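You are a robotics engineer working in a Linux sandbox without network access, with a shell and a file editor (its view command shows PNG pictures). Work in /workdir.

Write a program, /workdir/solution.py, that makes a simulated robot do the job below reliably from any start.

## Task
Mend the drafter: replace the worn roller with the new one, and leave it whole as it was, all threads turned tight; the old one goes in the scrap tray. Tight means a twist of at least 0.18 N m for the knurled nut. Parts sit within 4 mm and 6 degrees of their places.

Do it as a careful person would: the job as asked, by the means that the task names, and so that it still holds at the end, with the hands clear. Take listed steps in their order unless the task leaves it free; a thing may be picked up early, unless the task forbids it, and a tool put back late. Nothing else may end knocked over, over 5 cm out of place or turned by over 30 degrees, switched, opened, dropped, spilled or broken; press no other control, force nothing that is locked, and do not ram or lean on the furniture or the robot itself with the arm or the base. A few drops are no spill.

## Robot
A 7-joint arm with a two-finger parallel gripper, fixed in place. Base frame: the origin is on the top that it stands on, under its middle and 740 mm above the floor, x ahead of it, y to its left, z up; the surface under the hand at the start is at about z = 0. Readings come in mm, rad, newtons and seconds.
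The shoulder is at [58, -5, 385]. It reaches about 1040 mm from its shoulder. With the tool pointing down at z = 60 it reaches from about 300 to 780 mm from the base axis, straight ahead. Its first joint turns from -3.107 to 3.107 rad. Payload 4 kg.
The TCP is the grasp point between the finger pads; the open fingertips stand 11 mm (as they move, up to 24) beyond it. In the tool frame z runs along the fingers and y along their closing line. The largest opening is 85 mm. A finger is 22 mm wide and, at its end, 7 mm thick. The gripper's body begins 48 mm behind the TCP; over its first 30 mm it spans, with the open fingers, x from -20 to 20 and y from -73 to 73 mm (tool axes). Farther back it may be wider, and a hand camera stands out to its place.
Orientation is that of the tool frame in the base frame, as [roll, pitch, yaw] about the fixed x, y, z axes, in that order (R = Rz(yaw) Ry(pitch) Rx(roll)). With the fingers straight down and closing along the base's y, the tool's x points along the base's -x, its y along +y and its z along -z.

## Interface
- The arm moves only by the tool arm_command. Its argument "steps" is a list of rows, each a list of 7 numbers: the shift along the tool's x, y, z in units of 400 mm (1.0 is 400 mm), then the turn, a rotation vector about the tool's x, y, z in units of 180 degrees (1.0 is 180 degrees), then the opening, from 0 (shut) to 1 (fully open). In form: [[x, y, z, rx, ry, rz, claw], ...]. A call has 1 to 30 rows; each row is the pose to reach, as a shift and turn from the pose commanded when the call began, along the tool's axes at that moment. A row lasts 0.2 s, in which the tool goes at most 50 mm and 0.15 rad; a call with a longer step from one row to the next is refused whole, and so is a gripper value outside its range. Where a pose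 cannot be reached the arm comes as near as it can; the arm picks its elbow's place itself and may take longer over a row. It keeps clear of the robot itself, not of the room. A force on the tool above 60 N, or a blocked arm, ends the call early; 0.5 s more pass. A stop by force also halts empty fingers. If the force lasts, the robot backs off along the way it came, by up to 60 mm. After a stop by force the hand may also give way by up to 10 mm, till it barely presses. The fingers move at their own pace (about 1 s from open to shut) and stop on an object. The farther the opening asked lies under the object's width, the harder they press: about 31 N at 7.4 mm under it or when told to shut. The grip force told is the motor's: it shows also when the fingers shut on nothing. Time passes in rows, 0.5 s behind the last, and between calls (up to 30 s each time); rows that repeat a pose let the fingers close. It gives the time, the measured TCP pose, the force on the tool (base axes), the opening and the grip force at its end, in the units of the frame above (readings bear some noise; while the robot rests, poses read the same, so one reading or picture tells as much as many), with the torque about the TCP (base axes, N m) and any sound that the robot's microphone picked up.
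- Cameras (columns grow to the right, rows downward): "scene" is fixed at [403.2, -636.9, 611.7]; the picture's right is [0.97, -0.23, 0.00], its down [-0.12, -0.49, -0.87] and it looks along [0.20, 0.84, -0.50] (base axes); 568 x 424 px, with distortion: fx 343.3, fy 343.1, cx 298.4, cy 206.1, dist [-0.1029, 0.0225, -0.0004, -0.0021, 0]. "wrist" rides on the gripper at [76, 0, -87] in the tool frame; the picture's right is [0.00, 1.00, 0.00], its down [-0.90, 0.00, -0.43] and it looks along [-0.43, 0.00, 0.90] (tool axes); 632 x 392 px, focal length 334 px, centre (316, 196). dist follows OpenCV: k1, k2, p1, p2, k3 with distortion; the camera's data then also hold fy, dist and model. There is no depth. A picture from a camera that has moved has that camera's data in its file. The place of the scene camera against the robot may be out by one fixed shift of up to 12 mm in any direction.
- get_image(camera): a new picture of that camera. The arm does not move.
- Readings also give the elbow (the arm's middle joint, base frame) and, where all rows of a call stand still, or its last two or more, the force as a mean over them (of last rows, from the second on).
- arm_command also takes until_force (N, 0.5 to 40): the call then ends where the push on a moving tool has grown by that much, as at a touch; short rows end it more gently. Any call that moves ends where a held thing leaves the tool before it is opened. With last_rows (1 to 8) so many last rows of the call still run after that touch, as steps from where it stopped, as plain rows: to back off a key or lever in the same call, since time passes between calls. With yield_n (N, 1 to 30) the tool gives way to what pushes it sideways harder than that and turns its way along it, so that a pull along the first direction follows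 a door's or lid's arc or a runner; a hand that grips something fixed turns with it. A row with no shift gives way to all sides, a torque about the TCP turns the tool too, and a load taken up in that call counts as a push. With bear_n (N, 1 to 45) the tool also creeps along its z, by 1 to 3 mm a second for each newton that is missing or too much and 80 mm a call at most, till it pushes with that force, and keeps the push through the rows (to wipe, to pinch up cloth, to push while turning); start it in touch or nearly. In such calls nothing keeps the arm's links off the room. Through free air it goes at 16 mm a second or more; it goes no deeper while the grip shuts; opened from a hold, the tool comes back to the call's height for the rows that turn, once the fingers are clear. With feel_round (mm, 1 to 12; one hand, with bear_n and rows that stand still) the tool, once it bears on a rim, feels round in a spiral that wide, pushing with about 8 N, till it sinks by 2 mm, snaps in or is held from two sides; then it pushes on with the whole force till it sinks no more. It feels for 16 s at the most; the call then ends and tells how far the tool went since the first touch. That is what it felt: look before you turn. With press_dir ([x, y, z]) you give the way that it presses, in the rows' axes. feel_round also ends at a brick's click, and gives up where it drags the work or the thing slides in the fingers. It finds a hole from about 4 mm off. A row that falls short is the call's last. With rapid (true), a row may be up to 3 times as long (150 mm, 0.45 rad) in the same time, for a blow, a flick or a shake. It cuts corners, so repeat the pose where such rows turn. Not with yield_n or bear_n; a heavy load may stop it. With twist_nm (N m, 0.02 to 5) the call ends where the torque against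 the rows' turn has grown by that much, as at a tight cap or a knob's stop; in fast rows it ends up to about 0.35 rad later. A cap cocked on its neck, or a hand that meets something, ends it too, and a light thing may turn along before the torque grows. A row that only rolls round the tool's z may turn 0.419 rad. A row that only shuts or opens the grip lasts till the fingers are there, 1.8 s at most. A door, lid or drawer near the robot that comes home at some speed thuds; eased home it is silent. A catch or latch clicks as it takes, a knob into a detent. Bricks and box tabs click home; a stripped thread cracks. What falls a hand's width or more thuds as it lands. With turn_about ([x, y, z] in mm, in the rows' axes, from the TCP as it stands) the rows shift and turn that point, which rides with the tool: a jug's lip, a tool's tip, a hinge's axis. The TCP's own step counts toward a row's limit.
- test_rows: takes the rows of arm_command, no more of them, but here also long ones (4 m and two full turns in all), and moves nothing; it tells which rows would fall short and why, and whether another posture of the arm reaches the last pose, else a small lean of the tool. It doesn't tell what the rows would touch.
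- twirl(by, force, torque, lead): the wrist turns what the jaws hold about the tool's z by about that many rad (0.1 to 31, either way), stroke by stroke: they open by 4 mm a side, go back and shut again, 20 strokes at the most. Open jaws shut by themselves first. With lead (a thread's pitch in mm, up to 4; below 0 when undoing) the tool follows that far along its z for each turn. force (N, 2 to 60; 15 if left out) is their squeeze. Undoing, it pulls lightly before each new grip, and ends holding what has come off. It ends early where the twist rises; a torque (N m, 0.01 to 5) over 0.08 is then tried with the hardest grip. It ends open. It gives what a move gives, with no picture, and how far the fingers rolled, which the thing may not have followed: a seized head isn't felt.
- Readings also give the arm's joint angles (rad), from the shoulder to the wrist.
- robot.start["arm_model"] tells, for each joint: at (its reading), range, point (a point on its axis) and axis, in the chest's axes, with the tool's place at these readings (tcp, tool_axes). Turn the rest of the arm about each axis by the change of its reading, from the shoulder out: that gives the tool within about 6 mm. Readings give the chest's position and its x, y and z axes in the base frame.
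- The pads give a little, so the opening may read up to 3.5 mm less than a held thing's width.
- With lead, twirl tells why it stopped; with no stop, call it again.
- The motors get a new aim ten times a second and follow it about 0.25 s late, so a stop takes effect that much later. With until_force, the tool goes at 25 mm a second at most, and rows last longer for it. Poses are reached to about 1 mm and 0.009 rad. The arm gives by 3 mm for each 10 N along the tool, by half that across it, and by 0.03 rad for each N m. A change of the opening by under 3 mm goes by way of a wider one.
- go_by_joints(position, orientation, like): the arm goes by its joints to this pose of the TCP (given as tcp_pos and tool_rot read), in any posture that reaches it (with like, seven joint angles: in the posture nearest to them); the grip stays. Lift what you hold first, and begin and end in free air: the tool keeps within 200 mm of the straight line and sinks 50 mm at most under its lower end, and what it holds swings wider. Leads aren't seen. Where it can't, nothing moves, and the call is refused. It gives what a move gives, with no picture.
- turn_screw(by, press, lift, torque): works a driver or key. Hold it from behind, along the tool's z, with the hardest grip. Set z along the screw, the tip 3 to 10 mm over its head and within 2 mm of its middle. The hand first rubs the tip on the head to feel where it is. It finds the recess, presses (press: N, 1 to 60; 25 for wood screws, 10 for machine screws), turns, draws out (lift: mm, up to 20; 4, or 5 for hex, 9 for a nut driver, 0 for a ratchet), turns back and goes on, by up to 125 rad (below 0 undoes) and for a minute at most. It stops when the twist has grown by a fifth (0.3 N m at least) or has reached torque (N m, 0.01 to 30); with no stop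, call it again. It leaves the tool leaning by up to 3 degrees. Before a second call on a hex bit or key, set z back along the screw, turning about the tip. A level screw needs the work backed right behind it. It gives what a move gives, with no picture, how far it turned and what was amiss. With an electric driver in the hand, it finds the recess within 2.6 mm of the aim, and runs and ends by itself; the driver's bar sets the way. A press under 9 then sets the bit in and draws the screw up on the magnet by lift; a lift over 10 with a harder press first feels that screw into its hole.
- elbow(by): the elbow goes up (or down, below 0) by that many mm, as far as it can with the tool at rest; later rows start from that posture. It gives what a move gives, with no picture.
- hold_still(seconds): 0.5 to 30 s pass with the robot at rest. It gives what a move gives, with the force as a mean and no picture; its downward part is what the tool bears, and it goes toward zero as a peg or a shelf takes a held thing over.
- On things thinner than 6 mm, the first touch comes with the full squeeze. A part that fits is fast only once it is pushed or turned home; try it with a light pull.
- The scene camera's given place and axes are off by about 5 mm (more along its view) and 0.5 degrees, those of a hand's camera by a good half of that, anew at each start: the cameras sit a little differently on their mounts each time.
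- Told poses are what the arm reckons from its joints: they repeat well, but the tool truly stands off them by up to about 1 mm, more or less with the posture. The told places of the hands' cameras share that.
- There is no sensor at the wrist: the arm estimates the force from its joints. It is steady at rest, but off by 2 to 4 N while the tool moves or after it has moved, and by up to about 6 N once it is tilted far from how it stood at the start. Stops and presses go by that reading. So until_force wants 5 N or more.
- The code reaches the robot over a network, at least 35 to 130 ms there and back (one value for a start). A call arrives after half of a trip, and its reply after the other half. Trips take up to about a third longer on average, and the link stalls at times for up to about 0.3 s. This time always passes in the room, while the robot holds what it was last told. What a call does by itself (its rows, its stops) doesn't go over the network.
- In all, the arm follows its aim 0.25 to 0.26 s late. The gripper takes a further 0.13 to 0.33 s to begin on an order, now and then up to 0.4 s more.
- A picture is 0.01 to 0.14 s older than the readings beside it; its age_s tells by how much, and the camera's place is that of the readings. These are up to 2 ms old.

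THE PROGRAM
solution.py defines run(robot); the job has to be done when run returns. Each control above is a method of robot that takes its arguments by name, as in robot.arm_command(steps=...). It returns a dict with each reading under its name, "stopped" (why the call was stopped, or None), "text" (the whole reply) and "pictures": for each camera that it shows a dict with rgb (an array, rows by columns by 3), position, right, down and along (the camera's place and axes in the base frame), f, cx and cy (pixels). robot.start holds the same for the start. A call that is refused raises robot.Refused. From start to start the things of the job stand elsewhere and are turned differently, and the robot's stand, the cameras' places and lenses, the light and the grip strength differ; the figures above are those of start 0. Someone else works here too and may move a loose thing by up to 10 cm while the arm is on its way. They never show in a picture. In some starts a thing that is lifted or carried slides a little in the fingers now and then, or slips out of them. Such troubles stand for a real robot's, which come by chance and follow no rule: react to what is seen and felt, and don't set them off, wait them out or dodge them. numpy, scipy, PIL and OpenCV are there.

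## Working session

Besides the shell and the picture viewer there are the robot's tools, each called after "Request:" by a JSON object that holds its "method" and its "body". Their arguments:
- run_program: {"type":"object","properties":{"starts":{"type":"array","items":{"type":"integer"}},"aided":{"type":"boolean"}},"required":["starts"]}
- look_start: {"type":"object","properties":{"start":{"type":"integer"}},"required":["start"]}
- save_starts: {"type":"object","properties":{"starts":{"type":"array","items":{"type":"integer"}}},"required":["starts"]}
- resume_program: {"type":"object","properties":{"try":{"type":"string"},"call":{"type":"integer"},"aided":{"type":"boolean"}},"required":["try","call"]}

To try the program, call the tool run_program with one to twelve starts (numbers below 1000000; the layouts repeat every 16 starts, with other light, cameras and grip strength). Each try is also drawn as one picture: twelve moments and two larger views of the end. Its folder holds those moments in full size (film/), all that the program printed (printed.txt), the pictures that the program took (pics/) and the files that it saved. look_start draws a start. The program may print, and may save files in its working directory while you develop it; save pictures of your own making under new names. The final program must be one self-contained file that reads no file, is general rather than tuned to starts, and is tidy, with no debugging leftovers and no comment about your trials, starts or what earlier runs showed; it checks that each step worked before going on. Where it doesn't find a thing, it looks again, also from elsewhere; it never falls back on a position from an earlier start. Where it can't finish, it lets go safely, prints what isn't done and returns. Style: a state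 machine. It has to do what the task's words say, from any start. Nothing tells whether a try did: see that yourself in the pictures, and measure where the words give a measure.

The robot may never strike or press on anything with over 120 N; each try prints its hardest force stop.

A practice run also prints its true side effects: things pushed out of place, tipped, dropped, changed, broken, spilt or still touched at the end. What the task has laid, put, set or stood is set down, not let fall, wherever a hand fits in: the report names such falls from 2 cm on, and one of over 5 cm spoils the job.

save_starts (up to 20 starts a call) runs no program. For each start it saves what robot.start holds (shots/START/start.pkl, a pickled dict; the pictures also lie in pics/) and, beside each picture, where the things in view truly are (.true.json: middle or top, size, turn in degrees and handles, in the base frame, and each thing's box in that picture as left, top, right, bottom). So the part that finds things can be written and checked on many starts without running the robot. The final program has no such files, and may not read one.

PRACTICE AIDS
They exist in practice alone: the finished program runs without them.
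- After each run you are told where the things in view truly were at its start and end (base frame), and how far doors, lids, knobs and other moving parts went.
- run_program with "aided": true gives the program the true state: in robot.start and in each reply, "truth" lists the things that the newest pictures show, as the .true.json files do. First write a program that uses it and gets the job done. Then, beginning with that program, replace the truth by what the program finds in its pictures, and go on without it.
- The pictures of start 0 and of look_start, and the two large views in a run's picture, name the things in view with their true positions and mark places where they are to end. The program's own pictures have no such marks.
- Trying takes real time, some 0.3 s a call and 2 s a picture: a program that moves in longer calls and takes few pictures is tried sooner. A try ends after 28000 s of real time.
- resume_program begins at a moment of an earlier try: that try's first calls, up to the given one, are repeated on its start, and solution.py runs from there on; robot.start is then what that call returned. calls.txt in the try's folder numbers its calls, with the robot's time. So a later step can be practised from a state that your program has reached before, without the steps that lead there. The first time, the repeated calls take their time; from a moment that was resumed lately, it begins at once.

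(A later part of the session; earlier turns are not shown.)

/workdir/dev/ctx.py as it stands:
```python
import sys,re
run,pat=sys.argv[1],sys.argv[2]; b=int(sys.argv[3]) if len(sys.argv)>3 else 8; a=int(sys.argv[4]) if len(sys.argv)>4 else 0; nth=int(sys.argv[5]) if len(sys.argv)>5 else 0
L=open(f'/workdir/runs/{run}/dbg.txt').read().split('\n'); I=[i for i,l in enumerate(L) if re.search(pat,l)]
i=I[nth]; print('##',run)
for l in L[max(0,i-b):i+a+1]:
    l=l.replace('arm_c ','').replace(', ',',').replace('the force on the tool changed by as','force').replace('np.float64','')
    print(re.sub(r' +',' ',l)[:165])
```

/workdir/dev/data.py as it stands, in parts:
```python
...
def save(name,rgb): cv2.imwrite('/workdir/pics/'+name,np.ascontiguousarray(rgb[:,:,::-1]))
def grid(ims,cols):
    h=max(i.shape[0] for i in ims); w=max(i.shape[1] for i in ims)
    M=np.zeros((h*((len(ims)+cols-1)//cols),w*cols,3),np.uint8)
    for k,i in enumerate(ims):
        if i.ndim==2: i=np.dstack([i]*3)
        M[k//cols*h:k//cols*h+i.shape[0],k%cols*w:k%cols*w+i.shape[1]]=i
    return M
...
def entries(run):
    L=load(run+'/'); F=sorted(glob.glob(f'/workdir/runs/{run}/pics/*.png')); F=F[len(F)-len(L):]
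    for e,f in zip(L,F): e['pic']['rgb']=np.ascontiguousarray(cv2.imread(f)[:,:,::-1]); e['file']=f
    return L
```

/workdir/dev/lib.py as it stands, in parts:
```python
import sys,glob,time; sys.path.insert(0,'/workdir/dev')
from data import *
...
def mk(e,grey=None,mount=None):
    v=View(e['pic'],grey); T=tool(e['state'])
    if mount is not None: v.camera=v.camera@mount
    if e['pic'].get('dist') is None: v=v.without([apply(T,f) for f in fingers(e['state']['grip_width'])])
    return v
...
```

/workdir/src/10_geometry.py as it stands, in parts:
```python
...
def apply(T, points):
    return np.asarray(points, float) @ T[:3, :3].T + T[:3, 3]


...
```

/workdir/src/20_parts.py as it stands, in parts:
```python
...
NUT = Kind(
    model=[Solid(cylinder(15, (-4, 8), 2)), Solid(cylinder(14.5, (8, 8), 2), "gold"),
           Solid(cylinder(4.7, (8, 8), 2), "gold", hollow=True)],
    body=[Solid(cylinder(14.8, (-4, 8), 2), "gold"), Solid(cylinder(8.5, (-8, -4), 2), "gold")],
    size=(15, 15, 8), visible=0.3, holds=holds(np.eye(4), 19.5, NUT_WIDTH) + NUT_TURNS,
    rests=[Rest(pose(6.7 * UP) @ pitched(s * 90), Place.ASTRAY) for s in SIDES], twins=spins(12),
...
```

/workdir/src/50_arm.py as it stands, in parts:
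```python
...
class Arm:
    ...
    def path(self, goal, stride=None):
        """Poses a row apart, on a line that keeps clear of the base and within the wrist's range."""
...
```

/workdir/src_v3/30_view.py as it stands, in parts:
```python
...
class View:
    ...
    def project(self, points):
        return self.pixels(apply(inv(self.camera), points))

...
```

```bash
cd /workdir && f(){ awk '/^INJECT near/{f=1} /===== UNSCREW far/{f=0} f' runs/019_start$1/dbg.txt | grep -E 'grasp|pic wrist n|lower|PRINT|settle|stopped|agree|^INJ| w (2[6-9]|3[0-2])\.[0-9] [234]' | sed 's/arm_c //; s/the force on the tool changed.*/F/; s/, /,/g; s/ M [-0-9.]*//' | cut -c1-125 | head -$2; }; for s in 59 ; do echo "## $s"; f $s 48; done; echo '## 28'; f 28 20
```

```text
## 59
INJECT near nut
    grasp (638.8 239.1 28.1 | 0.1 -30.0 120.0) rel (-8.0 0.0 19.8 | 0.0 -30.0 0.0) hits 0
99 pic wrist nut[635,246,8] t0
    agree gold 0.67
102 pic wrist nut[635,246,8] t0
    agree gold 0.59
105 t206 n3  [639.0,239.4,28.4] roll -1.44 tilt 0.526 F [0.9,-0.9,0.4] w 29.1 29.9   
106 t208 n6 uf [639.2,239.3,38.0] roll -1.44 tilt 0.524 F [1.0,-0.6,-2.9] w 29.1 29.6   
107 t212 n18  [616.9,235.2,96.7] roll 0.12 tilt 1.049 F [3.2,-3.4,0.2] w 29.1 30.1   
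108 t215 n20 uf [618.8,236.1,80.8] roll 0.13 tilt 1.037 F [3.0,-2.7,3.3] w 29.1 29.9  stopped in row 10: F
109 t216 n20 uf [618.8,235.8,79.8] roll 0.13 tilt 1.028 F [4.2,-1.0,3.1] w 29.1 29.6  stopped in row 4: F
110 t217 n20 uf [618.8,235.7,80.6] roll 0.12 tilt 1.035 F [3.6,-0.6,2.4] w 29.1 29.6  stopped in row 3: F
111 t219 n20 uf [618.8,235.2,80.6] roll 0.13 tilt 1.033 F [5.0,-1.3,3.4] w 29.1 30.1  stopped in row 4: F
    lower gap 57.852581993988096 off (-57.9 0.9 -0.7 | 0.1 -0.8 0.4)
115 pic wrist nut[619,278,15] t90
    agree gold 0.00
PRINT injection: the near nut is not where it should be
INJECTED
125 pic wrist nut[619,278,15] t90
128 pic wrist nut[619,278,15] t90
130 pic wrist nut[619,278,15] t90
    settle 0.74 (618.8 276.9 11.9 | 0.0 -88.3 25.6) guess (616.2 274.6 11.0 | 0.0 0.0 130.0)
PRINT The near nut is lying or held awkwardly.
    grasp (603.2 269.4 21.0 | -0.0 62.3 -154.4) rel (-8.5 0.0 17.5 | 0.0 -26.0 0.0) hits 5
134 pic wrist nut[619,278,15] t90
    agree gold 0.63
136 t263 n20 uf [603.2,270.5,82.0] roll -0.01 tilt 1.077 F [1.9,-2.9,1.5] w 43.2 0.0  stopped in row 15: F
137 t265 n12 uf [603.4,270.3,81.7] roll -0.01 tilt 1.075 F [1.8,-3.6,2.8] w 43.2 0.0  stopped in row 4: F
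138 pic wrist nut[619,278,15] t90
    agree gold 0.62
139 t266 n14 uf [603.2,270.0,81.6] roll -0.01 tilt 1.073 F [1.9,-2.7,1.0] w 43.2 0.1  stopped in row 4: F
140 t267 n14 uf [603.6,269.9,83.0] roll -0.02 tilt 1.084 F [3.0,-2.4,2.1] w 43.2 0.0  stopped in row 3: F
141 t269 n14 uf [603.3,269.7,81.6] roll -0.01 tilt 1.072 F [2.2,-2.4,3.2] w 43.2 0.1  stopped in row 4: F
142 t270 n14 uf [603.6,269.6,81.8] roll -0.01 tilt 1.075 F [2.5,-2.6,1.8] w 43.2 0.1  stopped in row 4: F
PRINT Setback (set aside the near nut): something is in the way of the fingers at the near nut
    grasp (603.2 269.4 21.0 | -0.0 62.3 -154.4) rel (-8.5 0.0 17.5 | 0.0 -26.0 0.0) hits 5
146 pic wrist nut[619,278,15] t90
    agree gold 0.63
148 t282 n20 uf [603.7,269.7,82.4] roll -0.01 tilt 1.076 F [1.7,-2.4,0.3] w 43.2 0.0  stopped in row 15: F
149 t283 n12 uf [603.5,269.4,82.7] roll -0.02 tilt 1.078 F [2.1,-2.1,0.7] w 43.2 0.1  stopped in row 4: F
150 pic wrist nut[619,278,15] t90
    agree gold 0.63
151 t284 n14 uf [603.3,270.0,82.1] roll -0.01 tilt 1.077 F [2.6,-3.0,1.4] w 43.2 0.1  stopped in row 4: F
152 t286 n14 uf [603.5,269.7,82.0] roll -0.02 tilt 1.075 F [2.3,-3.4,1.0] w 43.2 0.0  stopped in row 4: F
PRINT Setback (set aside the near nut): something is in the way of the fingers at the near nut
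    grasp (603.2 269.4 21.0 | -0.0 62.3 -154.4) rel (-8.5 0.0 17.5 | 0.0 -26.0 0.0) hits 5
156 pic wrist nut[619,278,15] t90
    agree gold 0.62
## 28
INJECT near nut
    grasp (386.4 -6.9 27.6 | -0.0 -30.0 -90.0) rel (-8.0 0.0 19.8 | 0.0 -30.0 0.0) hits 0
94 pic wrist nut[387,-16,8] t0
    agree gold 0.73
97 pic wrist nut[387,-16,8] t0
    agree gold 0.70
100 t197 n3  [386.0,-7.3,27.4] roll 1.60 tilt 0.524 F [-0.2,0.9,0.2] w 29.6 28.0   
101 t198 n6 uf [386.2,-7.2,37.2] roll 1.59 tilt 0.524 F [-0.9,2.3,-2.0] w 29.6 28.7   
102 t203 n16  [376.8,-31.4,67.1] roll 1.15 tilt 1.045 F [2.9,-0.4,-1.5] w 29.6 28.8   
103 t207 n20 uf [377.5,-31.8,21.5] roll 1.15 tilt 1.049 F [1.4,-1.5,4.0] w 29.2 28.8   
104 t208 n4 uf [377.7,-31.8,21.2] roll 1.14 tilt 1.058 F [1.2,1.3,0.9] w 29.2 28.4  stopped in row 3: F
105 t210 n5 uf [377.1,-31.4,21.5] roll 1.15 tilt 1.047 F [1.2,1.0,-0.1] w 29.2 28.6  stopped in row 3: F
106 t211 n5 uf [377.1,-31.6,21.4] roll 1.15 tilt 1.047 F [1.1,1.0,-0.1] w 29.2 28.7  stopped in row 3: F
    lower gap -0.5639208216281588 off (0.6 0.2 0.1 | 0.0 -0.0 -0.0)
110 pic wrist nut[387,-15,15] t90
    agree gold 0.63
    grasp (393.9 -2.2 28.1 | 0.0 -30.0 -120.0) rel (-13.4 0.0 -14.4 | 180.0 -60.0 180.0) hits 5
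112 pic wrist nut[387,-15,15] t90
    agree gold 0.56
115 pic wrist nut[387,-15,15] t90
```

```bash
cd /workdir && python3 - <<'E'
import sys; sys.path.insert(0,'/workdir/dev')
from lib import *
import re
ims=[]
for r in ('59','28','8'):
    L=entries('019_start'+r); d=open(f'runs/019_start{r}/dbg.txt').read()
    n=int(re.findall(r'\n(\d+) pic',d[:d.index('INJECT near')])[-1])
    E=[e for e in L if e['n']>n][:5]
    for e in E[1:]:
        v=mk(e,e['grey'],e['mount']); T=[p for p in e['parts'] if p[0]=='near nut'][0][2]
        im=e['pic']['rgb'].copy()
        for s in NUT.body: cv2.polylines(im,[cv2.convexHull(np.round(v.project(apply(T,s.points))).astype(np.int32))],True,(0,255,255),1)
        ims.append(im[:,130:500])
save('b.png',grid(ims,4))
E
```

```text
(no output)
```

View /workdir/pics/b.png

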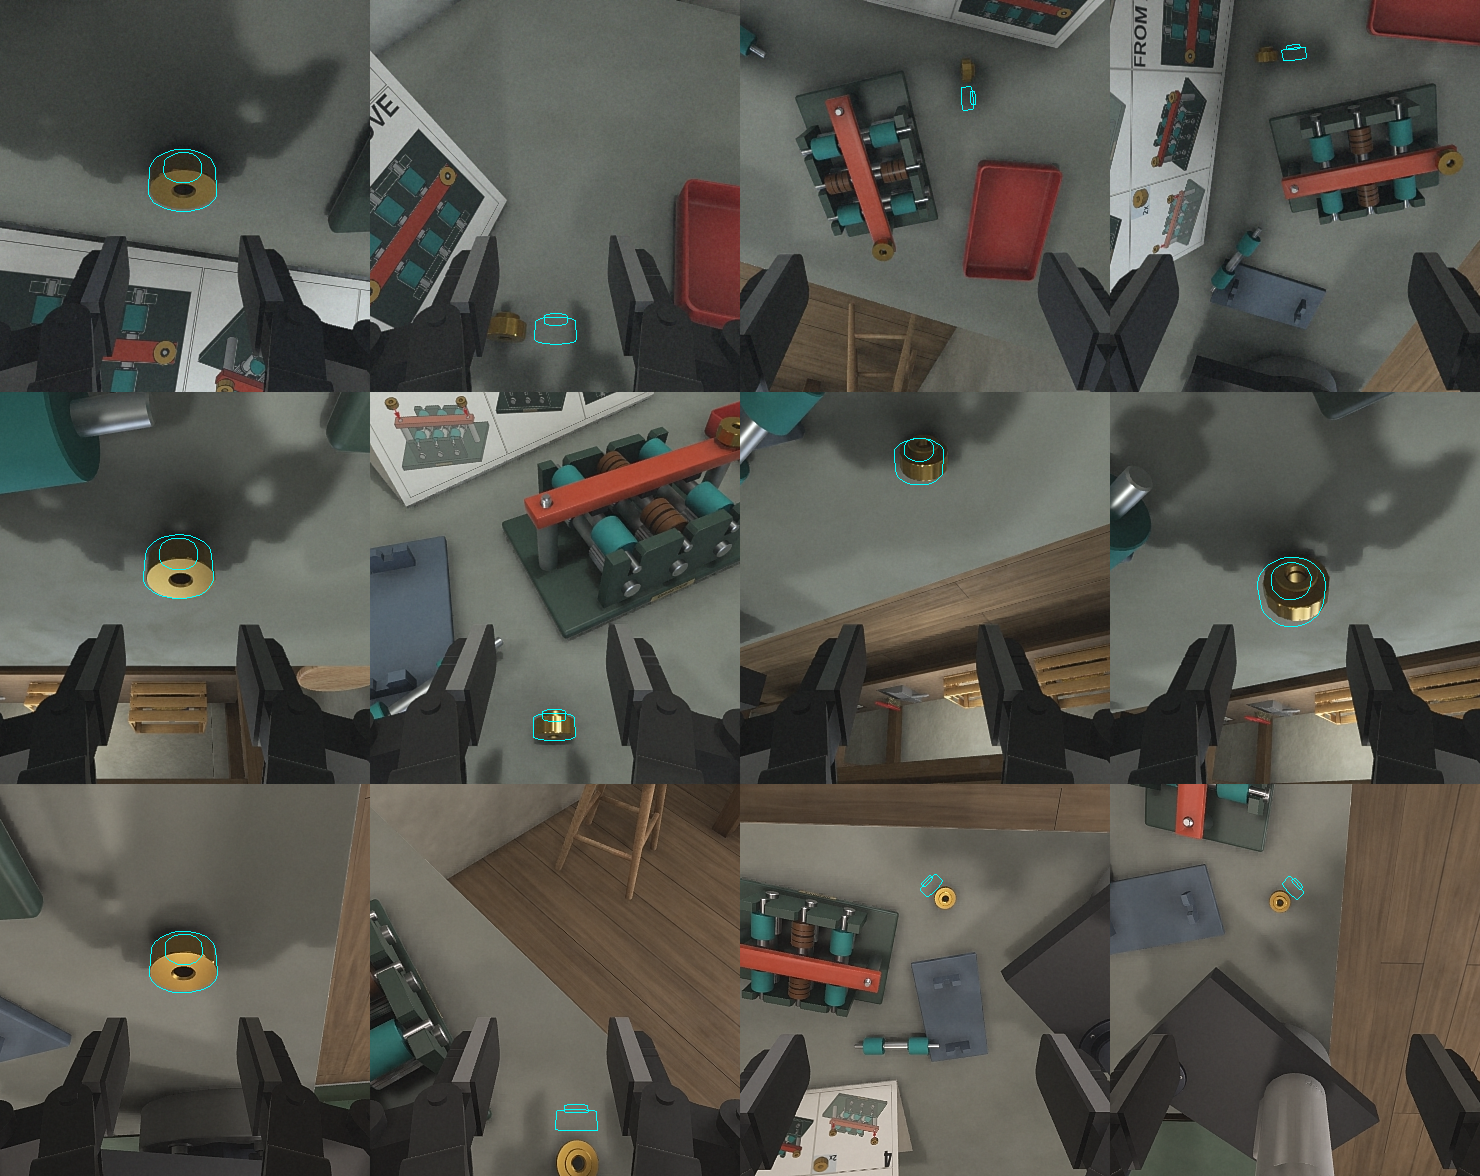

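```bash
cd /workdir && f(){ awk '/^INJECT near/{f=1} /===== UNSCREW far/{f=0} f' runs/019_start$1/dbg.txt | awk '/lower gap/{print p; print; getline; print; getline; print; next} /pic wrist n/{if($4!=q)print; q=$4} /grasp|PRINT|settle|^INJ/{print} / w (2[6-9]|3[0-2])\.[0-9] [234]/{if(!h)print; h=1} / w 4[0-9]\./{h=0} {p=$0}' | sed 's/arm_c //; s/stopped in.*/F/; s/, /,/g; s/ M [-0-9.]*//; s/t[0-9]* n[0-9]* //' | cut -c1-110 | head -$2; }; for s in 8 1; do echo "## $s"; f $s 28; done;  for s in 3 56; do echo "## $s"; f $s 10; done; python3 dev/ctx.py 019_start28 'PRINT injection' 7 0 0 | cut -c1-120
```

```text
## 8
INJECT near nut
    grasp (269.3 215.6 27.8 | 0.0 -30.0 -150.0) rel (-8.0 0.0 19.8 | 0.0 -30.0 0.0) hits 0
94 pic wrist nut[262,212,8] t0
100  [269.0,215.5,28.1] roll -0.27 tilt 0.522 F [0.6,-0.5,2.4] w 29.3 38.2   
104 uf [245.7,213.9,72.1] roll -0.80 tilt 0.904 F [-0.3,-0.7,-1.4] w 29.3 38.1   
    lower gap 46.991045057739356 off (-47.0 -1.3 -1.9 | -1.0 -8.2 4.3)
105  [245.7,213.9,72.1] roll -0.80 tilt 0.904 F [0.0,-0.7,-1.2] w 43.3 0.0   
106  [246.0,215.6,102.1] roll -0.81 tilt 0.904 F [-0.5,-0.1,-1.5] w 43.3 0.1   
108 pic wrist nut[233,210,8] t180
PRINT injection: the near nut is not where it should be
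INJECTED
    settle 0.80 (233.4 210.1 6.4 | -180.0 -0.5 173.6) guess (234.3 211.1 11.0 | 0.0 0.0 90.0)
PRINT The near nut is lying or held awkwardly.
    grasp (239.8 205.5 25.4 | 0.3 -30.4 143.5) rel (7.8 0.0 -19.0 | 180.0 30.0 180.0) hits 0
131  [239.8,205.3,25.8] roll -1.49 tilt 0.530 F [1.2,0.6,1.9] w 29.3 38.0   
136 uf [246.5,222.0,23.4] roll -1.40 tilt 1.046 F [-1.8,-1.1,0.3] w 29.3 37.7  F
    lower gap 0.8758410388140767 off (0.9 -0.7 0.3 | 0.1 -0.1 0.2)
137  [246.6,222.0,23.3] roll -1.40 tilt 1.046 F [-1.5,-1.4,0.0] w 43.3 0.0   
138  [246.6,221.5,52.9] roll -1.39 tilt 1.046 F [-1.0,-0.6,-1.3] w 43.3 0.2   
140 pic wrist nut[262,213,15] t90
    grasp (274.9 204.9 29.4 | 0.0 -30.0 150.0) rel (14.7 0.0 14.5 | 0.0 60.0 0.0) hits 0
148  [274.7,204.9,29.5] roll -1.29 tilt 0.523 F [1.6,-0.1,0.7] w 28.9 37.8   
153 uf [249.9,220.0,22.6] roll -1.38 tilt 1.047 F [-1.1,0.6,1.8] w 28.9 38.5  F
    lower gap 0.32383631865059925 off (-0.0 -0.5 0.3 | 0.2 -0.0 -0.1)
154  [250.0,220.0,22.5] roll -1.38 tilt 1.047 F [-0.6,0.8,1.4] w 43.3 0.0   
155  [249.6,219.7,52.9] roll -1.38 tilt 1.045 F [-1.5,0.1,-2.3] w 43.3 0.1   
157 pic wrist nut[263,212,8] t0
## 1
INJECT near nut
    grasp (563.8 74.9 28.1 | -0.0 -30.0 -180.0) rel (-8.0 0.0 19.8 | 0.0 -30.0 0.0) hits 0
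99 pic wrist nut[555,77,8] t0
105  [564.0,74.9,28.5] roll -0.14 tilt 0.525 F [-1.9,-0.7,0.4] w 29.2 26.7   
111 uf [564.7,58.4,57.7] roll 1.97 tilt 1.033 F [-3.4,1.4,3.5] w 29.2 27.0  F
    lower gap 34.60205030941542 off (-34.6 0.1 0.1 | 0.2 -0.8 -0.3)
112  [564.7,59.9,57.7] roll 1.97 tilt 1.045 F [-3.6,2.0,3.6] w 43.2 0.1   
113  [563.9,58.1,86.8] roll 1.98 tilt 1.049 F [-3.6,0.7,-0.7] w 43.6 0.0   
115 pic wrist nut[565,52,8] t180
PRINT injection: the near nut is not where it should be
INJECTED
    settle 0.79 (565.7 49.6 6.2 | 179.8 -1.4 143.8) guess (565.7 50.7 11.0 | 0.0 0.0 -140.0)
PRINT The near nut is lying or held awkwardly.
    grasp (573.2 52.4 25.2 | -1.5 -30.5 -155.5) rel (7.8 0.0 -19.0 | 180.0 30.0 180.0) hits 2
140  [573.4,52.0,25.9] roll 0.32 tilt 0.536 F [-0.2,-1.3,0.2] w 30.0 26.6   
148 uf [564.6,59.3,57.7] roll 1.97 tilt 1.040 F [-3.7,0.1,0.1] w 30.0 26.8  F
    lower gap 35.403033923156784 off (35.4 0.3 -0.0 | 0.0 -0.4 0.5)
PRINT Setback (set aside the near nut): the bench is not clear there
149  [564.6,59.4,57.9] roll 1.97 tilt 1.044 F [-4.2,-0.4,0.6] w 30.0 26.3   
154 uf [298.1,-222.5,31.5] roll 1.27 tilt 1.047 F [-0.8,-3.0,4.1] w 30.0 26.7  F
    lower gap 9.336276827086767 off (9.3 0.6 -0.3 | -0.1 -0.0 0.2)
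155  [298.0,-222.7,31.6] roll 1.28 tilt 1.049 F [-0.9,-1.3,3.3] w 43.9 0.1   
156  [297.9,-222.1,60.9] roll 1.27 tilt 1.053 F [-0.5,-2.1,1.4] w 43.9 0.0   
158 pic wrist nut[315,-215,15] t90
    grasp (327.2 -205.0 29.4 | 0.0 -30.0 -150.0) rel (14.7 0.0 14.5 | 0.0 60.0 0.0) hits 2
166  [327.5,-205.2,30.4] roll 1.17 tilt 0.525 F [-0.1,1.3,0.8] w 29.2 27.1   
170 uf [301.3,-220.5,30.5] roll 1.26 tilt 1.035 F [-2.1,-2.7,5.1] w 29.2 26.6  F
    lower gap 7.662057338730586 off (0.3 0.5 7.7 | -0.0 -0.7 -0.1)
## 3
INJECT near nut
    grasp (252.7 308.0 27.9 | 0.0 -30.1 -120.0) rel (-8.0 0.0 19.8 | 0.0 -30.0 0.0) hits 0
95 pic wrist nut[247,301,8] t0
101  [252.1,307.5,27.2] roll 0.04 tilt 0.524 F [-1.1,0.9,1.2] w 28.9 30.9   
106 uf [248.6,281.6,22.1] roll 0.59 tilt 1.045 F [1.9,-2.7,0.0] w 28.9 30.8  F
    lower gap 0.10505894052193199 off (-0.1 0.9 -0.9 | -0.0 -0.1 0.2)
107  [248.6,281.6,22.0] roll 0.59 tilt 1.045 F [1.9,-2.5,-0.7] w 43.2 0.1   
108  [248.0,281.9,51.8] roll 0.59 tilt 1.045 F [1.4,-4.2,-0.6] w 43.2 0.1   
PRINT injection: the near nut is not where it should be
INJECTED
## 56
INJECT near nut
    grasp (268.0 217.5 27.6 | 0.0 -30.0 -150.0) rel (-8.0 0.0 19.8 | 0.0 -30.0 0.0) hits 0
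95 pic wrist nut[261,213,8] t0
101  [267.4,217.6,27.8] roll -0.28 tilt 0.524 F [-0.7,0.8,0.5] w 29.2 27.9   
105 uf [245.2,213.2,71.7] roll -0.80 tilt 0.896 F [0.4,-0.4,-1.2] w 29.2 27.9   
    lower gap 46.37597515030822 off (-46.4 -0.2 -2.0 | -0.9 -8.7 4.4)
106  [245.2,213.1,71.7] roll -0.81 tilt 0.902 F [0.4,-0.8,-0.4] w 43.5 0.1   
107  [244.8,215.4,101.3] roll -0.81 tilt 0.897 F [-0.9,-0.2,-0.6] w 43.5 0.0   
109 pic wrist nut[234,211,8] t180
PRINT injection: the near nut is not where it should be
## 019_start28
 agree gold 0.56
 sight near nut (386.7 -14.7 14.7 | 120.0 90.0 0.0) lift 6.0
116 t229 n4 uf [393.9,-2.0,58.8] roll 1.06 tilt 0.513 F [0.3,0.5,0.6] M 0.0 w 43.3 0.1 
117 t230 n14 uf [393.9,-2.6,57.2] roll 1.05 tilt 0.504 F [0.5,-0.6,1.4] M -0.17 w 43.3 0.1 stopped in row 4: force much 
118 t231 n13 uf [393.8,-1.9,57.3] roll 1.05 tilt 0.501 F [-0.5,0.5,1.0] M -0.06 w 43.3 0.2 stopped in row 3: force much 
119 t232 n13 uf [394.0,-1.9,58.8] roll 1.05 tilt 0.511 F [0.0,0.2,0.9] M -0.08 w 43.3 0.1 stopped in row 3: force much a
120 t234 n14 uf [393.8,-2.4,58.7] roll 1.05 tilt 0.515 F [-0.4,0.6,2.1] M -0.07 w 43.3 0.1 stopped in row 3: force much 
PRINT injection: something is in the way of the fingers at the near nut
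```

```bash
cd /workdir; wc -l src/*.py; cat src/00_head.py src/10_geometry.py src/20_parts.py
```

```text
    5 src/00_head.py
   81 src/10_geometry.py
  131 src/20_parts.py
  196 src/30_view.py
   64 src/32_shape.py
   51 src/35_search.py
   53 src/40_room.py
  181 src/50_arm.py
  177 src/60_bench.py
  221 src/65_eye.py
  430 src/70_job.py
 1590 total
"""Replaces the drafter's worn roller with the new one and closes the drafter again."""
import copy
from collections import Counter, namedtuple
from enum import Enum

import cv2
import numpy as np
from scipy.optimize import differential_evolution
from scipy.spatial.transform import Rotation

# ---------------------------------------------------------------- geometry
# Lengths are in mm. A pose is a 4 x 4 matrix; a part's x runs along its length.

UP = np.array([0.0, 0.0, 1.0])


def wrap(angle):
    return (angle + np.pi) % (2 * np.pi) - np.pi


def unit(angle):
    return np.array([np.cos(angle), np.sin(angle), 0.0])


def pose(shift=(0, 0, 0), turn=(0, 0, 0)):
    T = np.eye(4)
    T[:3, :3] = Rotation.from_rotvec(np.array(turn, float)).as_matrix()
    T[:3, 3] = shift
    return T


def level(place, yaw):
    return pose(place, (0, 0, yaw))


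def raised(T, height):
    return pose(height * UP) @ T


def backed(tool, distance):
    """A tool pose drawn back as steeply as the plane of its pads allows."""
    way = UP - tool[2, 1] * tool[:3, 1]
    return pose(distance * way / np.linalg.norm(way)) @ tool


def pitched(degrees):
    return pose(turn=(0, np.radians(degrees), 0))


def rolled(degrees):
    return pose(turn=(np.radians(degrees), 0, 0))


def inv(T):
    return np.linalg.inv(T)


def apply(T, points):
    return np.asarray(points, float) @ T[:3, :3].T + T[:3, 3]


def turn_of(T):
    return Rotation.from_matrix(T[:3, :3]).as_rotvec()


def yaw_of(T):
    return np.arctan2(T[1, 0], T[0, 0])


def tilt_of(T):
    return np.arccos(min(1.0, abs(T[2, 2])))


def flat_gap(A, B):
    return np.linalg.norm(A[:2, 3] - B[:2, 3])


def box(x, y, z):
    return np.array([[a, b, c] for a in x for b in y for c in z], float)


def cylinder(radius, ends, axis):
    t = np.linspace(0, 2 * np.pi, 40, endpoint=False)
    rims = [np.c_[np.full(len(t), end), radius * np.cos(t), radius * np.sin(t)] for end in ends]
    return np.roll(np.vstack(rims), axis, axis=1)


# ---------------------------------------------------------------- the parts

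# A convex piece of a model. Its outline is looked for if it has a colour, and then only from
# `above` mm over its middle upward. A model lists its solids from the lowest to the highest.
Solid = namedtuple("Solid", "points colour above hollow", defaults=(None, -99, False))

# A way to grip a part: the tool's pose in its frame, its width there, and how awkward that is.
Hold = namedtuple("Hold", "tool width cost")

# A way to set a part down: its pose against lying upright, and what it is afterward.
Rest = namedtuple("Rest", "T place")

Kind = namedtuple("Kind", [
    "model",    # its solids
    "body",     # the solids that its colour fills
    "size",     # half its length, width and height
    "visible",  # the least agreement with a picture that shows it
    "holds",    # the best one first
    "rests",    # the steps by which it is righted when it has fallen over
    "twins",    # the turns that leave it looking the same
    "entry",    # how far over its seat it first touches
    "lying",    # how far a fit may move it on the bench (mm, then rad)
    "gripped",  # the same in the hand
    "fallen",   # the same after a fall
    "askew",    # how far it may have turned about its x, y and z in a fall
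])


class Place(Enum):
    SEATED = "in its place on the stand"
    PARKED = "lying ready on the bench"
    HELD = "in the hand"
    ASTRAY = "lying or held awkwardly"
    SCRAPPED = "in the tray"
    LOST = "out of sight"


SIDES = (-1, 1)
DOWN = pitched(180)
PITCH = 1.25
THREAD = 6.0
TRAY_FLOOR = 4.0
TALLEST = 280.0
COT_TOPS = [(s * x, 0, 10) for s in SIDES for x in (32, 38, 44)]
SADDLES = [(x + d, y, 0) for x in (-50, 0, 50) for d in (-3, 3) for y in (-4, 4)]

FIXED = 1e-6
STANDING = (8, 8, 1, 0.003, 0.003, 0.1)
NUDGED = (2, 2, 0.3, 0.001, 0.001, 0.015)
ON_STUD = (0.1, 0.1, 4, FIXED, FIXED, FIXED)
MOUNT_ERROR = (3, 3, 3, 0.006, 0.006, 0.006)


def spins(count):
    return [level((0, 0, 0), 2 * np.pi * k / count) for k in range(count)]


def holds(where, above, width, cost=0.0):
    """Holds from above, square on and slanted, with the TCP so far above the pose `where`."""
    return [Hold(where @ pitched(slant) @ pose(above * UP) @ DOWN, width, cost + 0.1 * abs(slant))
            for slant in (0, -9, 9, -17, 17, -26, 26)]


def roller(colour, radius, visible):
    cots = [Solid(cylinder(radius, (s * 22.3, s * 53.8), 0), colour) for s in SIDES]
    steel = [Solid(cylinder(4, (s * 54, s * 72), 0)) for s in SIDES] + [Solid(cylinder(7, (-22, 22), 0))]
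    by_cots = [hold for s in SIDES for hold in holds(pose((s * 41, 0, 0)), 15, 2 * radius - 0.8, 3)]
    return Kind(
        model=cots + steel, body=cots, size=(72, radius, radius), visible=visible,
        holds=holds(np.eye(4), 15, 13.7) + by_cots, rests=[],
        twins=[spin @ rolled(roll) for spin in spins(2) for roll in range(-28, 29, 7)],
        entry=26, lying=(6, 6, 5, FIXED, 0.08, 0.1), gripped=(3, 1, 1, FIXED, 0.02, 0.005),
        fallen=(6, 4, 4, FIXED, 0.1, 0.1), askew=(FIXED, 0.9, 0.5))


NEW_ROLLER = roller("teal", 13.9, 0.55)
WORN_ROLLER = roller("brown", 13.2, 0.25)

# On its side, the weighting arm is taken by its flat faces and tipped till it settles on its saddles.
BEAM = [Solid(box((-108, 108), (-13, 13), (-1.5, 10)), "red")]
BAR = Kind(
    model=BEAM + [Solid(cylinder(4.6, (10, 10), 2) + (s * 94, 0, 0), "red", hollow=True) for s in SIDES],
    body=BEAM, size=(108, 13, 10), visible=0.55,
    holds=holds(pose((-28, 0, 0)), 22, 26.0) + [
        hold for s in SIDES for hold in holds(pose((-25, 0, 4.2)) @ rolled(s * 90), 25, 11.7, 8)],
    rests=[Rest(pose(4.3 * UP) @ rolled(s * 32), Place.LOST) for s in SIDES], twins=spins(2),
    entry=19, lying=(6, 6, 3, 0.02, 0.02, 0.1), gripped=(3, 1, 2, 0.005, 0.03, 0.005),
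    fallen=(10, 4, 4, 0.2, 0.05, 0.05), askew=(np.pi / 2, 0.6, 0.4))

# Upside down, a nut is stood on its rim and then laid flat, each time held by a corner of the pads.
NUT_WIDTH = 29.4
NUT_TURNS = [Hold(pose(2 * UP) @ pitched(slant) @ pose((aside, 0, above)) @ DOWN, NUT_WIDTH, cost)
             for slant, aside, above, cost in [(60, -3.5, 19.0, 8), (-30, 2.0, 19.4, 8),
                                               (-120, -7.5, 19.8, 16), (150, 3.8, 22.1, 26)]]
NUT = Kind(
    model=[Solid(cylinder(15, (-4, 8), 2)), Solid(cylinder(14.5, (8, 8), 2), "gold"),
           Solid(cylinder(4.7, (8, 8), 2), "gold", hollow=True)],
    body=[Solid(cylinder(14.8, (-4, 8), 2), "gold"), Solid(cylinder(8.5, (-8, -4), 2), "gold")],
    size=(15, 15, 8), visible=0.3, holds=holds(np.eye(4), 19.5, NUT_WIDTH) + NUT_TURNS,
    rests=[Rest(pose(6.7 * UP) @ pitched(s * 90), Place.ASTRAY) for s in SIDES], twins=spins(12),
    entry=7, lying=(6, 6, 1, 0.01, 0.01, FIXED), gripped=(3, 1, 0.1, FIXED, FIXED, FIXED),
    fallen=(4, 4, 4, 0.3, 0.3, FIXED), askew=(FIXED, np.pi, np.pi))

TRAY = [Solid(np.vstack([box((-100, 100), (-60, 60), [32]), box((-94, 94), (-54, 54), [0])]), "red")]
FRAME = ([Solid(box((-114.3, 114.3), (-74.5, 74.5), (0, 11.5)), "dark", 0)]
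         + [Solid(box((-64, 64), (-57, 57), (8, 48)))]
         + [Solid(cylinder(r, ends, 2) + (s * 94, 0, 0)) for s in SIDES for r, ends in [(8, (8, 78)), (4, (78, 97))]]
         + [Solid(box((-75, 75), (s * 57, s * 72), (8, 73))) for s in SIDES])

# Where the parts sit, in the frame of the drafter's stand.
ROLLER_SEATS = [level((x, 0, 62.3), np.pi / 2) for x in (-50, 0, 50)]
BAR_SEAT = level((0, 0, 80), 0)
NUT_SEATS = [level((s * 94, 0, 98), 0) for s in SIDES]


def moved(model, T):
    return [solid._replace(points=apply(T, solid.points)) for solid in model]


def assembly(seated):
    """The model of the stand with these (kind, seat) pairs on it."""
    model = list(FRAME)
    for kind, seat in sorted(seated, key=lambda pair: pair[1][2, 3]):
        solids = [solid for solid in kind.model if not solid.hollow]
        model += [solid._replace(above=-6) for solid in moved(solids, seat)]
    return model


WHOLE = assembly([(NEW_ROLLER, seat) for seat in ROLLER_SEATS] + [(BAR, BAR_SEAT)]
                 + [(NUT, seat) for seat in NUT_SEATS])
```

```bash
cd /workdir; cat src/50_arm.py src/60_bench.py
```

```text
# ---------------------------------------------------------------- the arm

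SHOULDER = np.array([60.0, 0.0, 385.0])
WRIST = (0.0, 0.0, -310.0)
WRIST_REACH = (252.0, 715.0)
ROLL_LIMIT = 2.85
FULL_OPENING = 85.0
JAW_PLAY = 14.0
WIDTH_PLAY = 3.5
TRAVEL_HEIGHT = 160.0
SAFE_HEIGHT = 330.0
SURVEY_HEIGHT = 390.0

# Points on the gripper's body, the camera and the wrist, in the tool's frame.
HAND = np.vstack([box((-22, 22), (-68, -35, 35, 68), (-46, -80)),
                  box((45, 75, 105), (-48, 0, 48), (-70, -110)),
                  cylinder(52, (-120, -190, -260), 2)[::5]])


class Setback(Exception):
    """A step did not work out and has to be tried again."""


def fingers(opening):
    """The solids of the two fingers at this opening, in the tool's frame."""
    tip, half = 24.2 - 13.2 * (opening / FULL_OPENING) ** 2.7, opening / 2
    pads = [box((-11, 0, 11), (s * half, s * (half + 8)), (tip - 38, tip - 15, tip)) for s in SIDES]
    links = [np.vstack([box((-18, 0, 18), (s * half, s * (half + 18)), (tip - 32, tip - 45)),
                        box((-20, 20), (s * 10, s * 73), (-48, -60))]) for s in SIDES]
    return pads + links


def azimuth(place):
    return np.arctan2(place[1] - SHOULDER[1], place[0] - SHOULDER[0])


def radius(place):
    return np.hypot(place[0] - SHOULDER[0], place[1] - SHOULDER[1])


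def at_radius(place, distance):
    return SHOULDER * (1, 1, 0) + distance * unit(azimuth(place)) + place[2] * UP


def tool_pose(place, roll, lean=(0, 0, 0)):
    """The tool pointing down; at a roll of 0 the wrist is mid-range, with the camera outward."""
    return level(place, azimuth(place)) @ pose(turn=lean) @ level((0, 0, 0), roll - np.pi) @ DOWN


def lean_of(T):
    """The turn that tips the tool away from pointing down, in axes that face outward."""
    pointing = apply(level((0, 0, 0), -azimuth(T[:3, 3])), T[:3, 2])
    return np.cross(pointing, UP) / np.sinc(tilt_of(T) / np.pi)


def roll_of(T):
    return -yaw_of(inv(tool_pose(T[:3, 3], 0, lean_of(T))) @ T)


def in_reach(T):
    return WRIST_REACH[0] < np.linalg.norm(apply(T, WRIST) - SHOULDER) < WRIST_REACH[1]


def brought_in(T):
    """The pose shifted toward the middle of the arm's range till it is in reach."""
    for _ in range(60):
        if in_reach(T):
            break
        T = pose(5 * np.sign(480 - radius(T[:3, 3])) * unit(azimuth(T[:3, 3]))) @ T
    return T


class Arm:
    """Moves the tool. Each move is planned from the measured pose, which cancels its offset."""

    def __init__(self, robot):
        self.robot = robot
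        self.reading = robot.start
        self.opening = min(robot.start["grip_width"], FULL_OPENING)

    @property
    def tool(self):
        T = pose(self.reading["tcp_pos"])
        T[:3, :3] = Rotation.from_euler("xyz", self.reading["tool_rot"]).as_matrix()
        return T

    @property
    def width(self):
        return self.reading["grip_width"]

    @property
    def roll(self):
        last_joint = self.reading["joint angles"][6]
        return last_joint + wrap(roll_of(self.tool) - last_joint)

    def call(self, name, **arguments):
        """Runs one of the robot's controls and tells why it stopped, if it did."""
        try:
            self.reading = getattr(self.robot, name)(**arguments)
        except self.robot.Refused as refusal:
            raise Setback(f"{name} was refused: {refusal}") from refusal
        return self.reading["stopped"]

    def rows(self, steps, **limits):
        """Sends poses given in the frame of the tool as it is commanded now."""
        rows = [np.r_[step[:3, 3] / 400, turn_of(step) / np.pi, self.opening / FULL_OPENING] for step in steps]
        return self.call("arm_command", steps=np.array(rows).tolist(), **limits)

    def path(self, goal, stride=None):
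        """Poses a row apart, on a line that keeps clear of the base and within the wrist's range."""
        stride = stride or (47.0 if self.opening else 25.0)
        rolls = self.roll, self.roll + wrap(roll_of(goal) - self.roll)
        if abs(rolls[1]) > max(ROLL_LIMIT + 0.1, abs(rolls[0]) + 0.1):
            rolls = rolls[0], roll_of(goal)
        ends = [np.r_[T[:3, 3], roll, lean_of(T)] for T, roll in zip((self.tool, goal), rolls)]
        nearest = min(radius(end) for end in ends)
        for count in range(int(np.linalg.norm((ends[1] - ends[0])[:3]) / stride) + 1, 400):
            stops = np.linspace(*ends, count + 1)
            poses = [tool_pose(at_radius(s, max(radius(s), nearest)), s[3], s[4:]) for s in stops]
            steps = [inv(a) @ b for a, b in zip(poses, poses[1:])]
            if all(np.linalg.norm(s[:3, 3]) < 48 and np.linalg.norm(turn_of(s)) < 0.145 for s in steps):
                break
        return poses[1:]

    def follow(self, poses, **limits):
        """Goes through the poses and tells why it stopped, if it did."""
        origin, poses = self.tool, poses + poses[-1:]
        for first in range(0, len(poses), 20):
            leg = poses[first:first + 20]
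            stopped = self.rows([inv(origin) @ T for T in leg], **limits)
            origin = leg[-1]
            if stopped or np.linalg.norm(self.tool[:3, 3] - origin[:3, 3]) > 8:
                return stopped or "out of reach"
        return None

    def go(self, poses):
        stopped = self.follow(poses)
        if stopped:
            raise Setback(f"a move ended early: {stopped}")

    def move(self, goal):
        self.go(self.path(goal))

    def feel(self, goal, force=8):
        """Moves gently and tells whether something stopped the tool, twice at one place."""
        touched = None
        for _ in range(6):
            stopped = self.follow(self.path(goal, 2.5), until_force=force)
            if not stopped:
                return False
            if "left the tool" in stopped:
                raise Setback("the part slipped out of the fingers")
            if touched is not None and np.linalg.norm(self.tool[:3, 3] - touched) < 0.7:
                break
            touched = self.tool[:3, 3]
        return True

    def spin(self, angle, pull=0.0, pace=0.41, **limits):
        """Draws the tool back by `pull`, then rolls it, anticlockwise from above; tells why it stopped."""
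        turns = np.linspace(0, -angle, int(np.ceil(abs(angle) / pace)) + 1)
        return self.rows([pose((0, 0, -pull), (0, 0, turn)) for turn in [*turns, -angle]], **limits)

    def rise_to(self, height):
        if self.tool[2, 3] < height - 5:
            self.move(brought_in(raised(self.tool, height - self.tool[2, 3])))

    def set_jaws(self, opening):
        self.opening = opening
        self.rows([np.eye(4)] * 3)

    def unfold(self, goal):
        """Goes to this pose in the plain posture, with the elbow on top."""
        try:
            self.call("go_by_joints", position=goal[:3, 3].tolist(),
                      orientation=Rotation.from_matrix(goal[:3, :3]).as_euler("xyz").tolist(),
                      like=[float(azimuth(goal[:3, 3])), 0.3, 0.0, 1.55, 0.0, 1.3, float(roll_of(goal))])
        except Setback as setback:
            print(f"{setback}; going there in the present posture")
        self.move(goal)


# ---------------------------------------------------------------- the workplace

LOW_THINGS = 45.0  # over the tray, the spare roller's cradle and all that lies on the bench
CARRY_GAP = 15.0


class Part:
    """A part of the drafter: its seat on the stand, and the pose T where it was last known."""

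    def __init__(self, name, kind, seat, place=Place.SEATED):
        self.name, self.kind, self.seat, self.place = name, kind, seat, place
        self.T = self.spot = None
        self.lift, self.tight = 0.0, False


def easiest(options, cost):
    costs = [cost(option) for option in options]
    if not costs or min(costs) == np.inf:
        raise Setback("the place is out of reach")
    return options[int(np.argmin(costs))]


def within(points, corners, margin):
    return ((points > corners.min(axis=0) - margin) & (points < corners.max(axis=0) + margin)).all(axis=1)


class Bench:
    """Knows where the stand, the tray and the parts are, and gets the hand about among them."""

    def __init__(self, arm):
        self.arm = arm
        self.stand = self.tray = self.room = None
        self.parts, self.spurned = [], []
        self.held, self.grip, self.grip_width = None, np.eye(4), 0.0

    # -- where things are

    def seated(self):
        return assembly([(part.kind, raised(part.seat, part.lift))
                         for part in self.parts if part.place is Place.SEATED])

    def placed(self):
        return [part for part in self.parts if part is not self.held and part.place is not Place.LOST]

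    @staticmethod
    def solids(parts):
        return [apply(part.T, solid.points) for part in parts for solid in part.kind.model]

    def load(self, tool):
        """The solids of the held part at this tool pose."""
        return [apply(tool @ self.grip, solid.points) for solid in self.held.kind.model] if self.held else []

    def set_stand(self, T):
        self.stand = T
        for part in self.parts:
            if part.place is Place.SEATED:
                part.T = T @ raised(part.seat, part.lift)

    def set_lift(self, nut, lift):
        nut.lift = float(np.clip(lift, 0, THREAD))
        self.set_stand(self.stand)

    def in_tray(self, part):
        return (np.abs((inv(self.tray) @ part.T)[:3, 3]) < (60, 45, 25)).all()

    def place_of(self, part):
        """What a part's pose says about its state."""
        off = inv(self.stand @ part.seat) @ part.T
        x, y, z = off[:3, 3]
        if part.kind is NUT:
            seated = np.hypot(x, y) < 4 and -3 < z < THREAD + 3 and off[2, 2] > 0.98
        else:
            seated = abs(x) < 5 and abs(y) < 3.5 and abs(z) < 3 and abs(off[0, 0]) > 0.998 and off[2, 2] > 0.98
        if seated:
            return Place.SEATED
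        if part.kind is WORN_ROLLER and self.in_tray(part):
            return Place.SCRAPPED
        if part.kind is NEW_ROLLER and tilt_of(part.T) < 0.2 and part.T[2, 3] < 30:
            return Place.PARKED
        return Place.ASTRAY

    # -- moving about

    def obstacles(self, target=None):
        """Yields the known solids, each as a pose and its points in that frame."""
        things = [(part.T, part.kind.body) for part in self.placed() if part is not target]
        for frame, solids in [(self.stand, FRAME)] + things:
            for solid in solids:
                yield frame, solid.points

    def load_points(self):
        """Points around the held part, in the tool's frame."""
        if not self.held:
            return np.zeros((0, 3))
        length, width, height = self.held.kind.size
        return apply(self.grip, box(np.linspace(-length, length, 11), (-width, width), (-height, height)))

    def hits(self, T, opening=None, target=None):
        """How many points of the hand and its load would run into something at this tool pose."""
        tips = np.vstack(fingers(self.arm.width if opening is None else opening))
        points = apply(T, np.vstack([HAND, tips]))
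        margin = np.r_[np.full(len(HAND), 4.0), np.full(len(tips), 0.5)][:, None]
        inside = points[:, 2] < margin[:, 0]
        for frame, corners in self.obstacles(target):
            inside |= within(apply(inv(frame), points), corners, margin)
        return inside.sum() + self.room.blocked(apply(T, np.vstack([HAND, self.load_points()]))).sum()

    def effort(self, T, opening=None, target=None):
        """How awkward a tool pose is to work in."""
        roll = roll_of(T)
        if abs(roll) > ROLL_LIMIT or T[2, 2] > -0.45 or not (in_reach(T) and in_reach(backed(T, 40))):
            return np.inf
        return (2 * self.hits(T, opening, target) + 6 * tilt_of(T) + max(0.0, abs(roll) - 1.6)
                + 0.1 * abs(roll - self.arm.roll))

    def clear_height(self, T):
        """The least height of this tool pose at which the hand and its load pass over what lies there."""
        points = apply(T, np.vstack([HAND, self.load_points(), *fingers(self.arm.width)]))
        floor = np.full(len(points), LOW_THINGS)
        for frame, corners in self.obstacles():
            unturned = level((0, 0, 0), -yaw_of(frame))
            corners = apply(unturned @ frame, corners)
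            over = within(apply(unturned, points)[:, :2], corners[:, :2], 20)
            floor[over] = np.maximum(floor[over], corners[:, 2].max() + CARRY_GAP)
        return T[2, 3] + (floor - points[:, 2]).max()

    def obstructed(self, poses):
        hits = [self.hits(T) for T in poses] if self.room else [0]
        return max(hits) > max(hits[0], hits[-1])

    def travel(self, goal, height=TRAVEL_HEIGHT):
        """Brings the tool over the goal at this height, by a way that is clear."""
        goal = brought_in(raised(goal, height - goal[2, 3]))
        self.arm.rise_to(min(height, SAFE_HEIGHT))
        if self.obstructed([self.arm.tool] + self.arm.path(goal)):
            self.arm.rise_to(SAFE_HEIGHT)
            self.arm.move(brought_in(raised(goal, max(0.0, SAFE_HEIGHT - height))))
        self.arm.move(goal)

    def carry(self, goal):
        """Brings the load to the goal or over it, no higher than the things on the way call for."""
        arm = self.arm
        poses = [arm.tool] + arm.path(raised(goal, arm.tool[2, 3] - goal[2, 3]), 20.0)
        needs = np.array([self.clear_height(T) for T in poses])
        needs[-1] = max(needs[-1], goal[2, 3])
        rows = np.arange(len(poses))
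        heights = (needs - 20 * np.abs(rows - rows[:, None])).max(axis=1)
        poses = [brought_in(raised(T, height - T[2, 3])) for T, height in zip(poses, heights)]
        if self.obstructed(poses):
            self.travel(goal, max(TRAVEL_HEIGHT, heights.max()))
            poses = poses[-1:]
        arm.go(arm.path(poses[0]) + poses[1:])

    def parking(self, part):
        """A bare place on the bench near the part's seat, with room for the hand."""
        length, width, height = part.kind.size
        taken = self.solids([other for other in self.placed() if other is not part]) + self.spurned
        taken += [apply(self.stand, FRAME[0].points), apply(self.tray, TRAY[0].points)]
        taken += [apply(other.spot, solid.points) for other in self.parts for solid in other.kind.body
                  if other is not part and other.spot is not None]
        clearance, plan = self.room.clearance(taken), self.room.plan
        places = plan.xy[::4, ::4].reshape(-1, 2)
        places = places[np.abs(radius(places.T) - 485) < 195]
        away = np.linalg.norm(places - (self.stand @ part.seat)[:2, 3], axis=1)
        options = []
        for yaw in np.arange(0, np.pi, np.pi / 18 if length > width else np.pi):
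            spine = places[:, None] + np.outer(np.linspace(-1, 1, 13) * (length - width), unit(yaw)[:2])
            margin = sample(clearance, (spine - plan.xy[0, 0]) / plan.cell).min(axis=1) - width
            costs = 0.2 * np.maximum(0, 40 - margin) + 0.01 * away
            options += [(costs[k], level((*places[k], height), yaw)) for k in np.argsort(costs)[:40] if margin[k] > 10]
        options = sorted(options, key=lambda option: option[0])[:80]
        hold = part.kind.holds[0]
        tools = [spin @ hold.tool for spin in spins(2 if length > width else 4)]
        return easiest(options, lambda option: option[0] + min(
            self.effort(option[1] @ T, hold.width + JAW_PLAY, part) for T in tools))[1]
```

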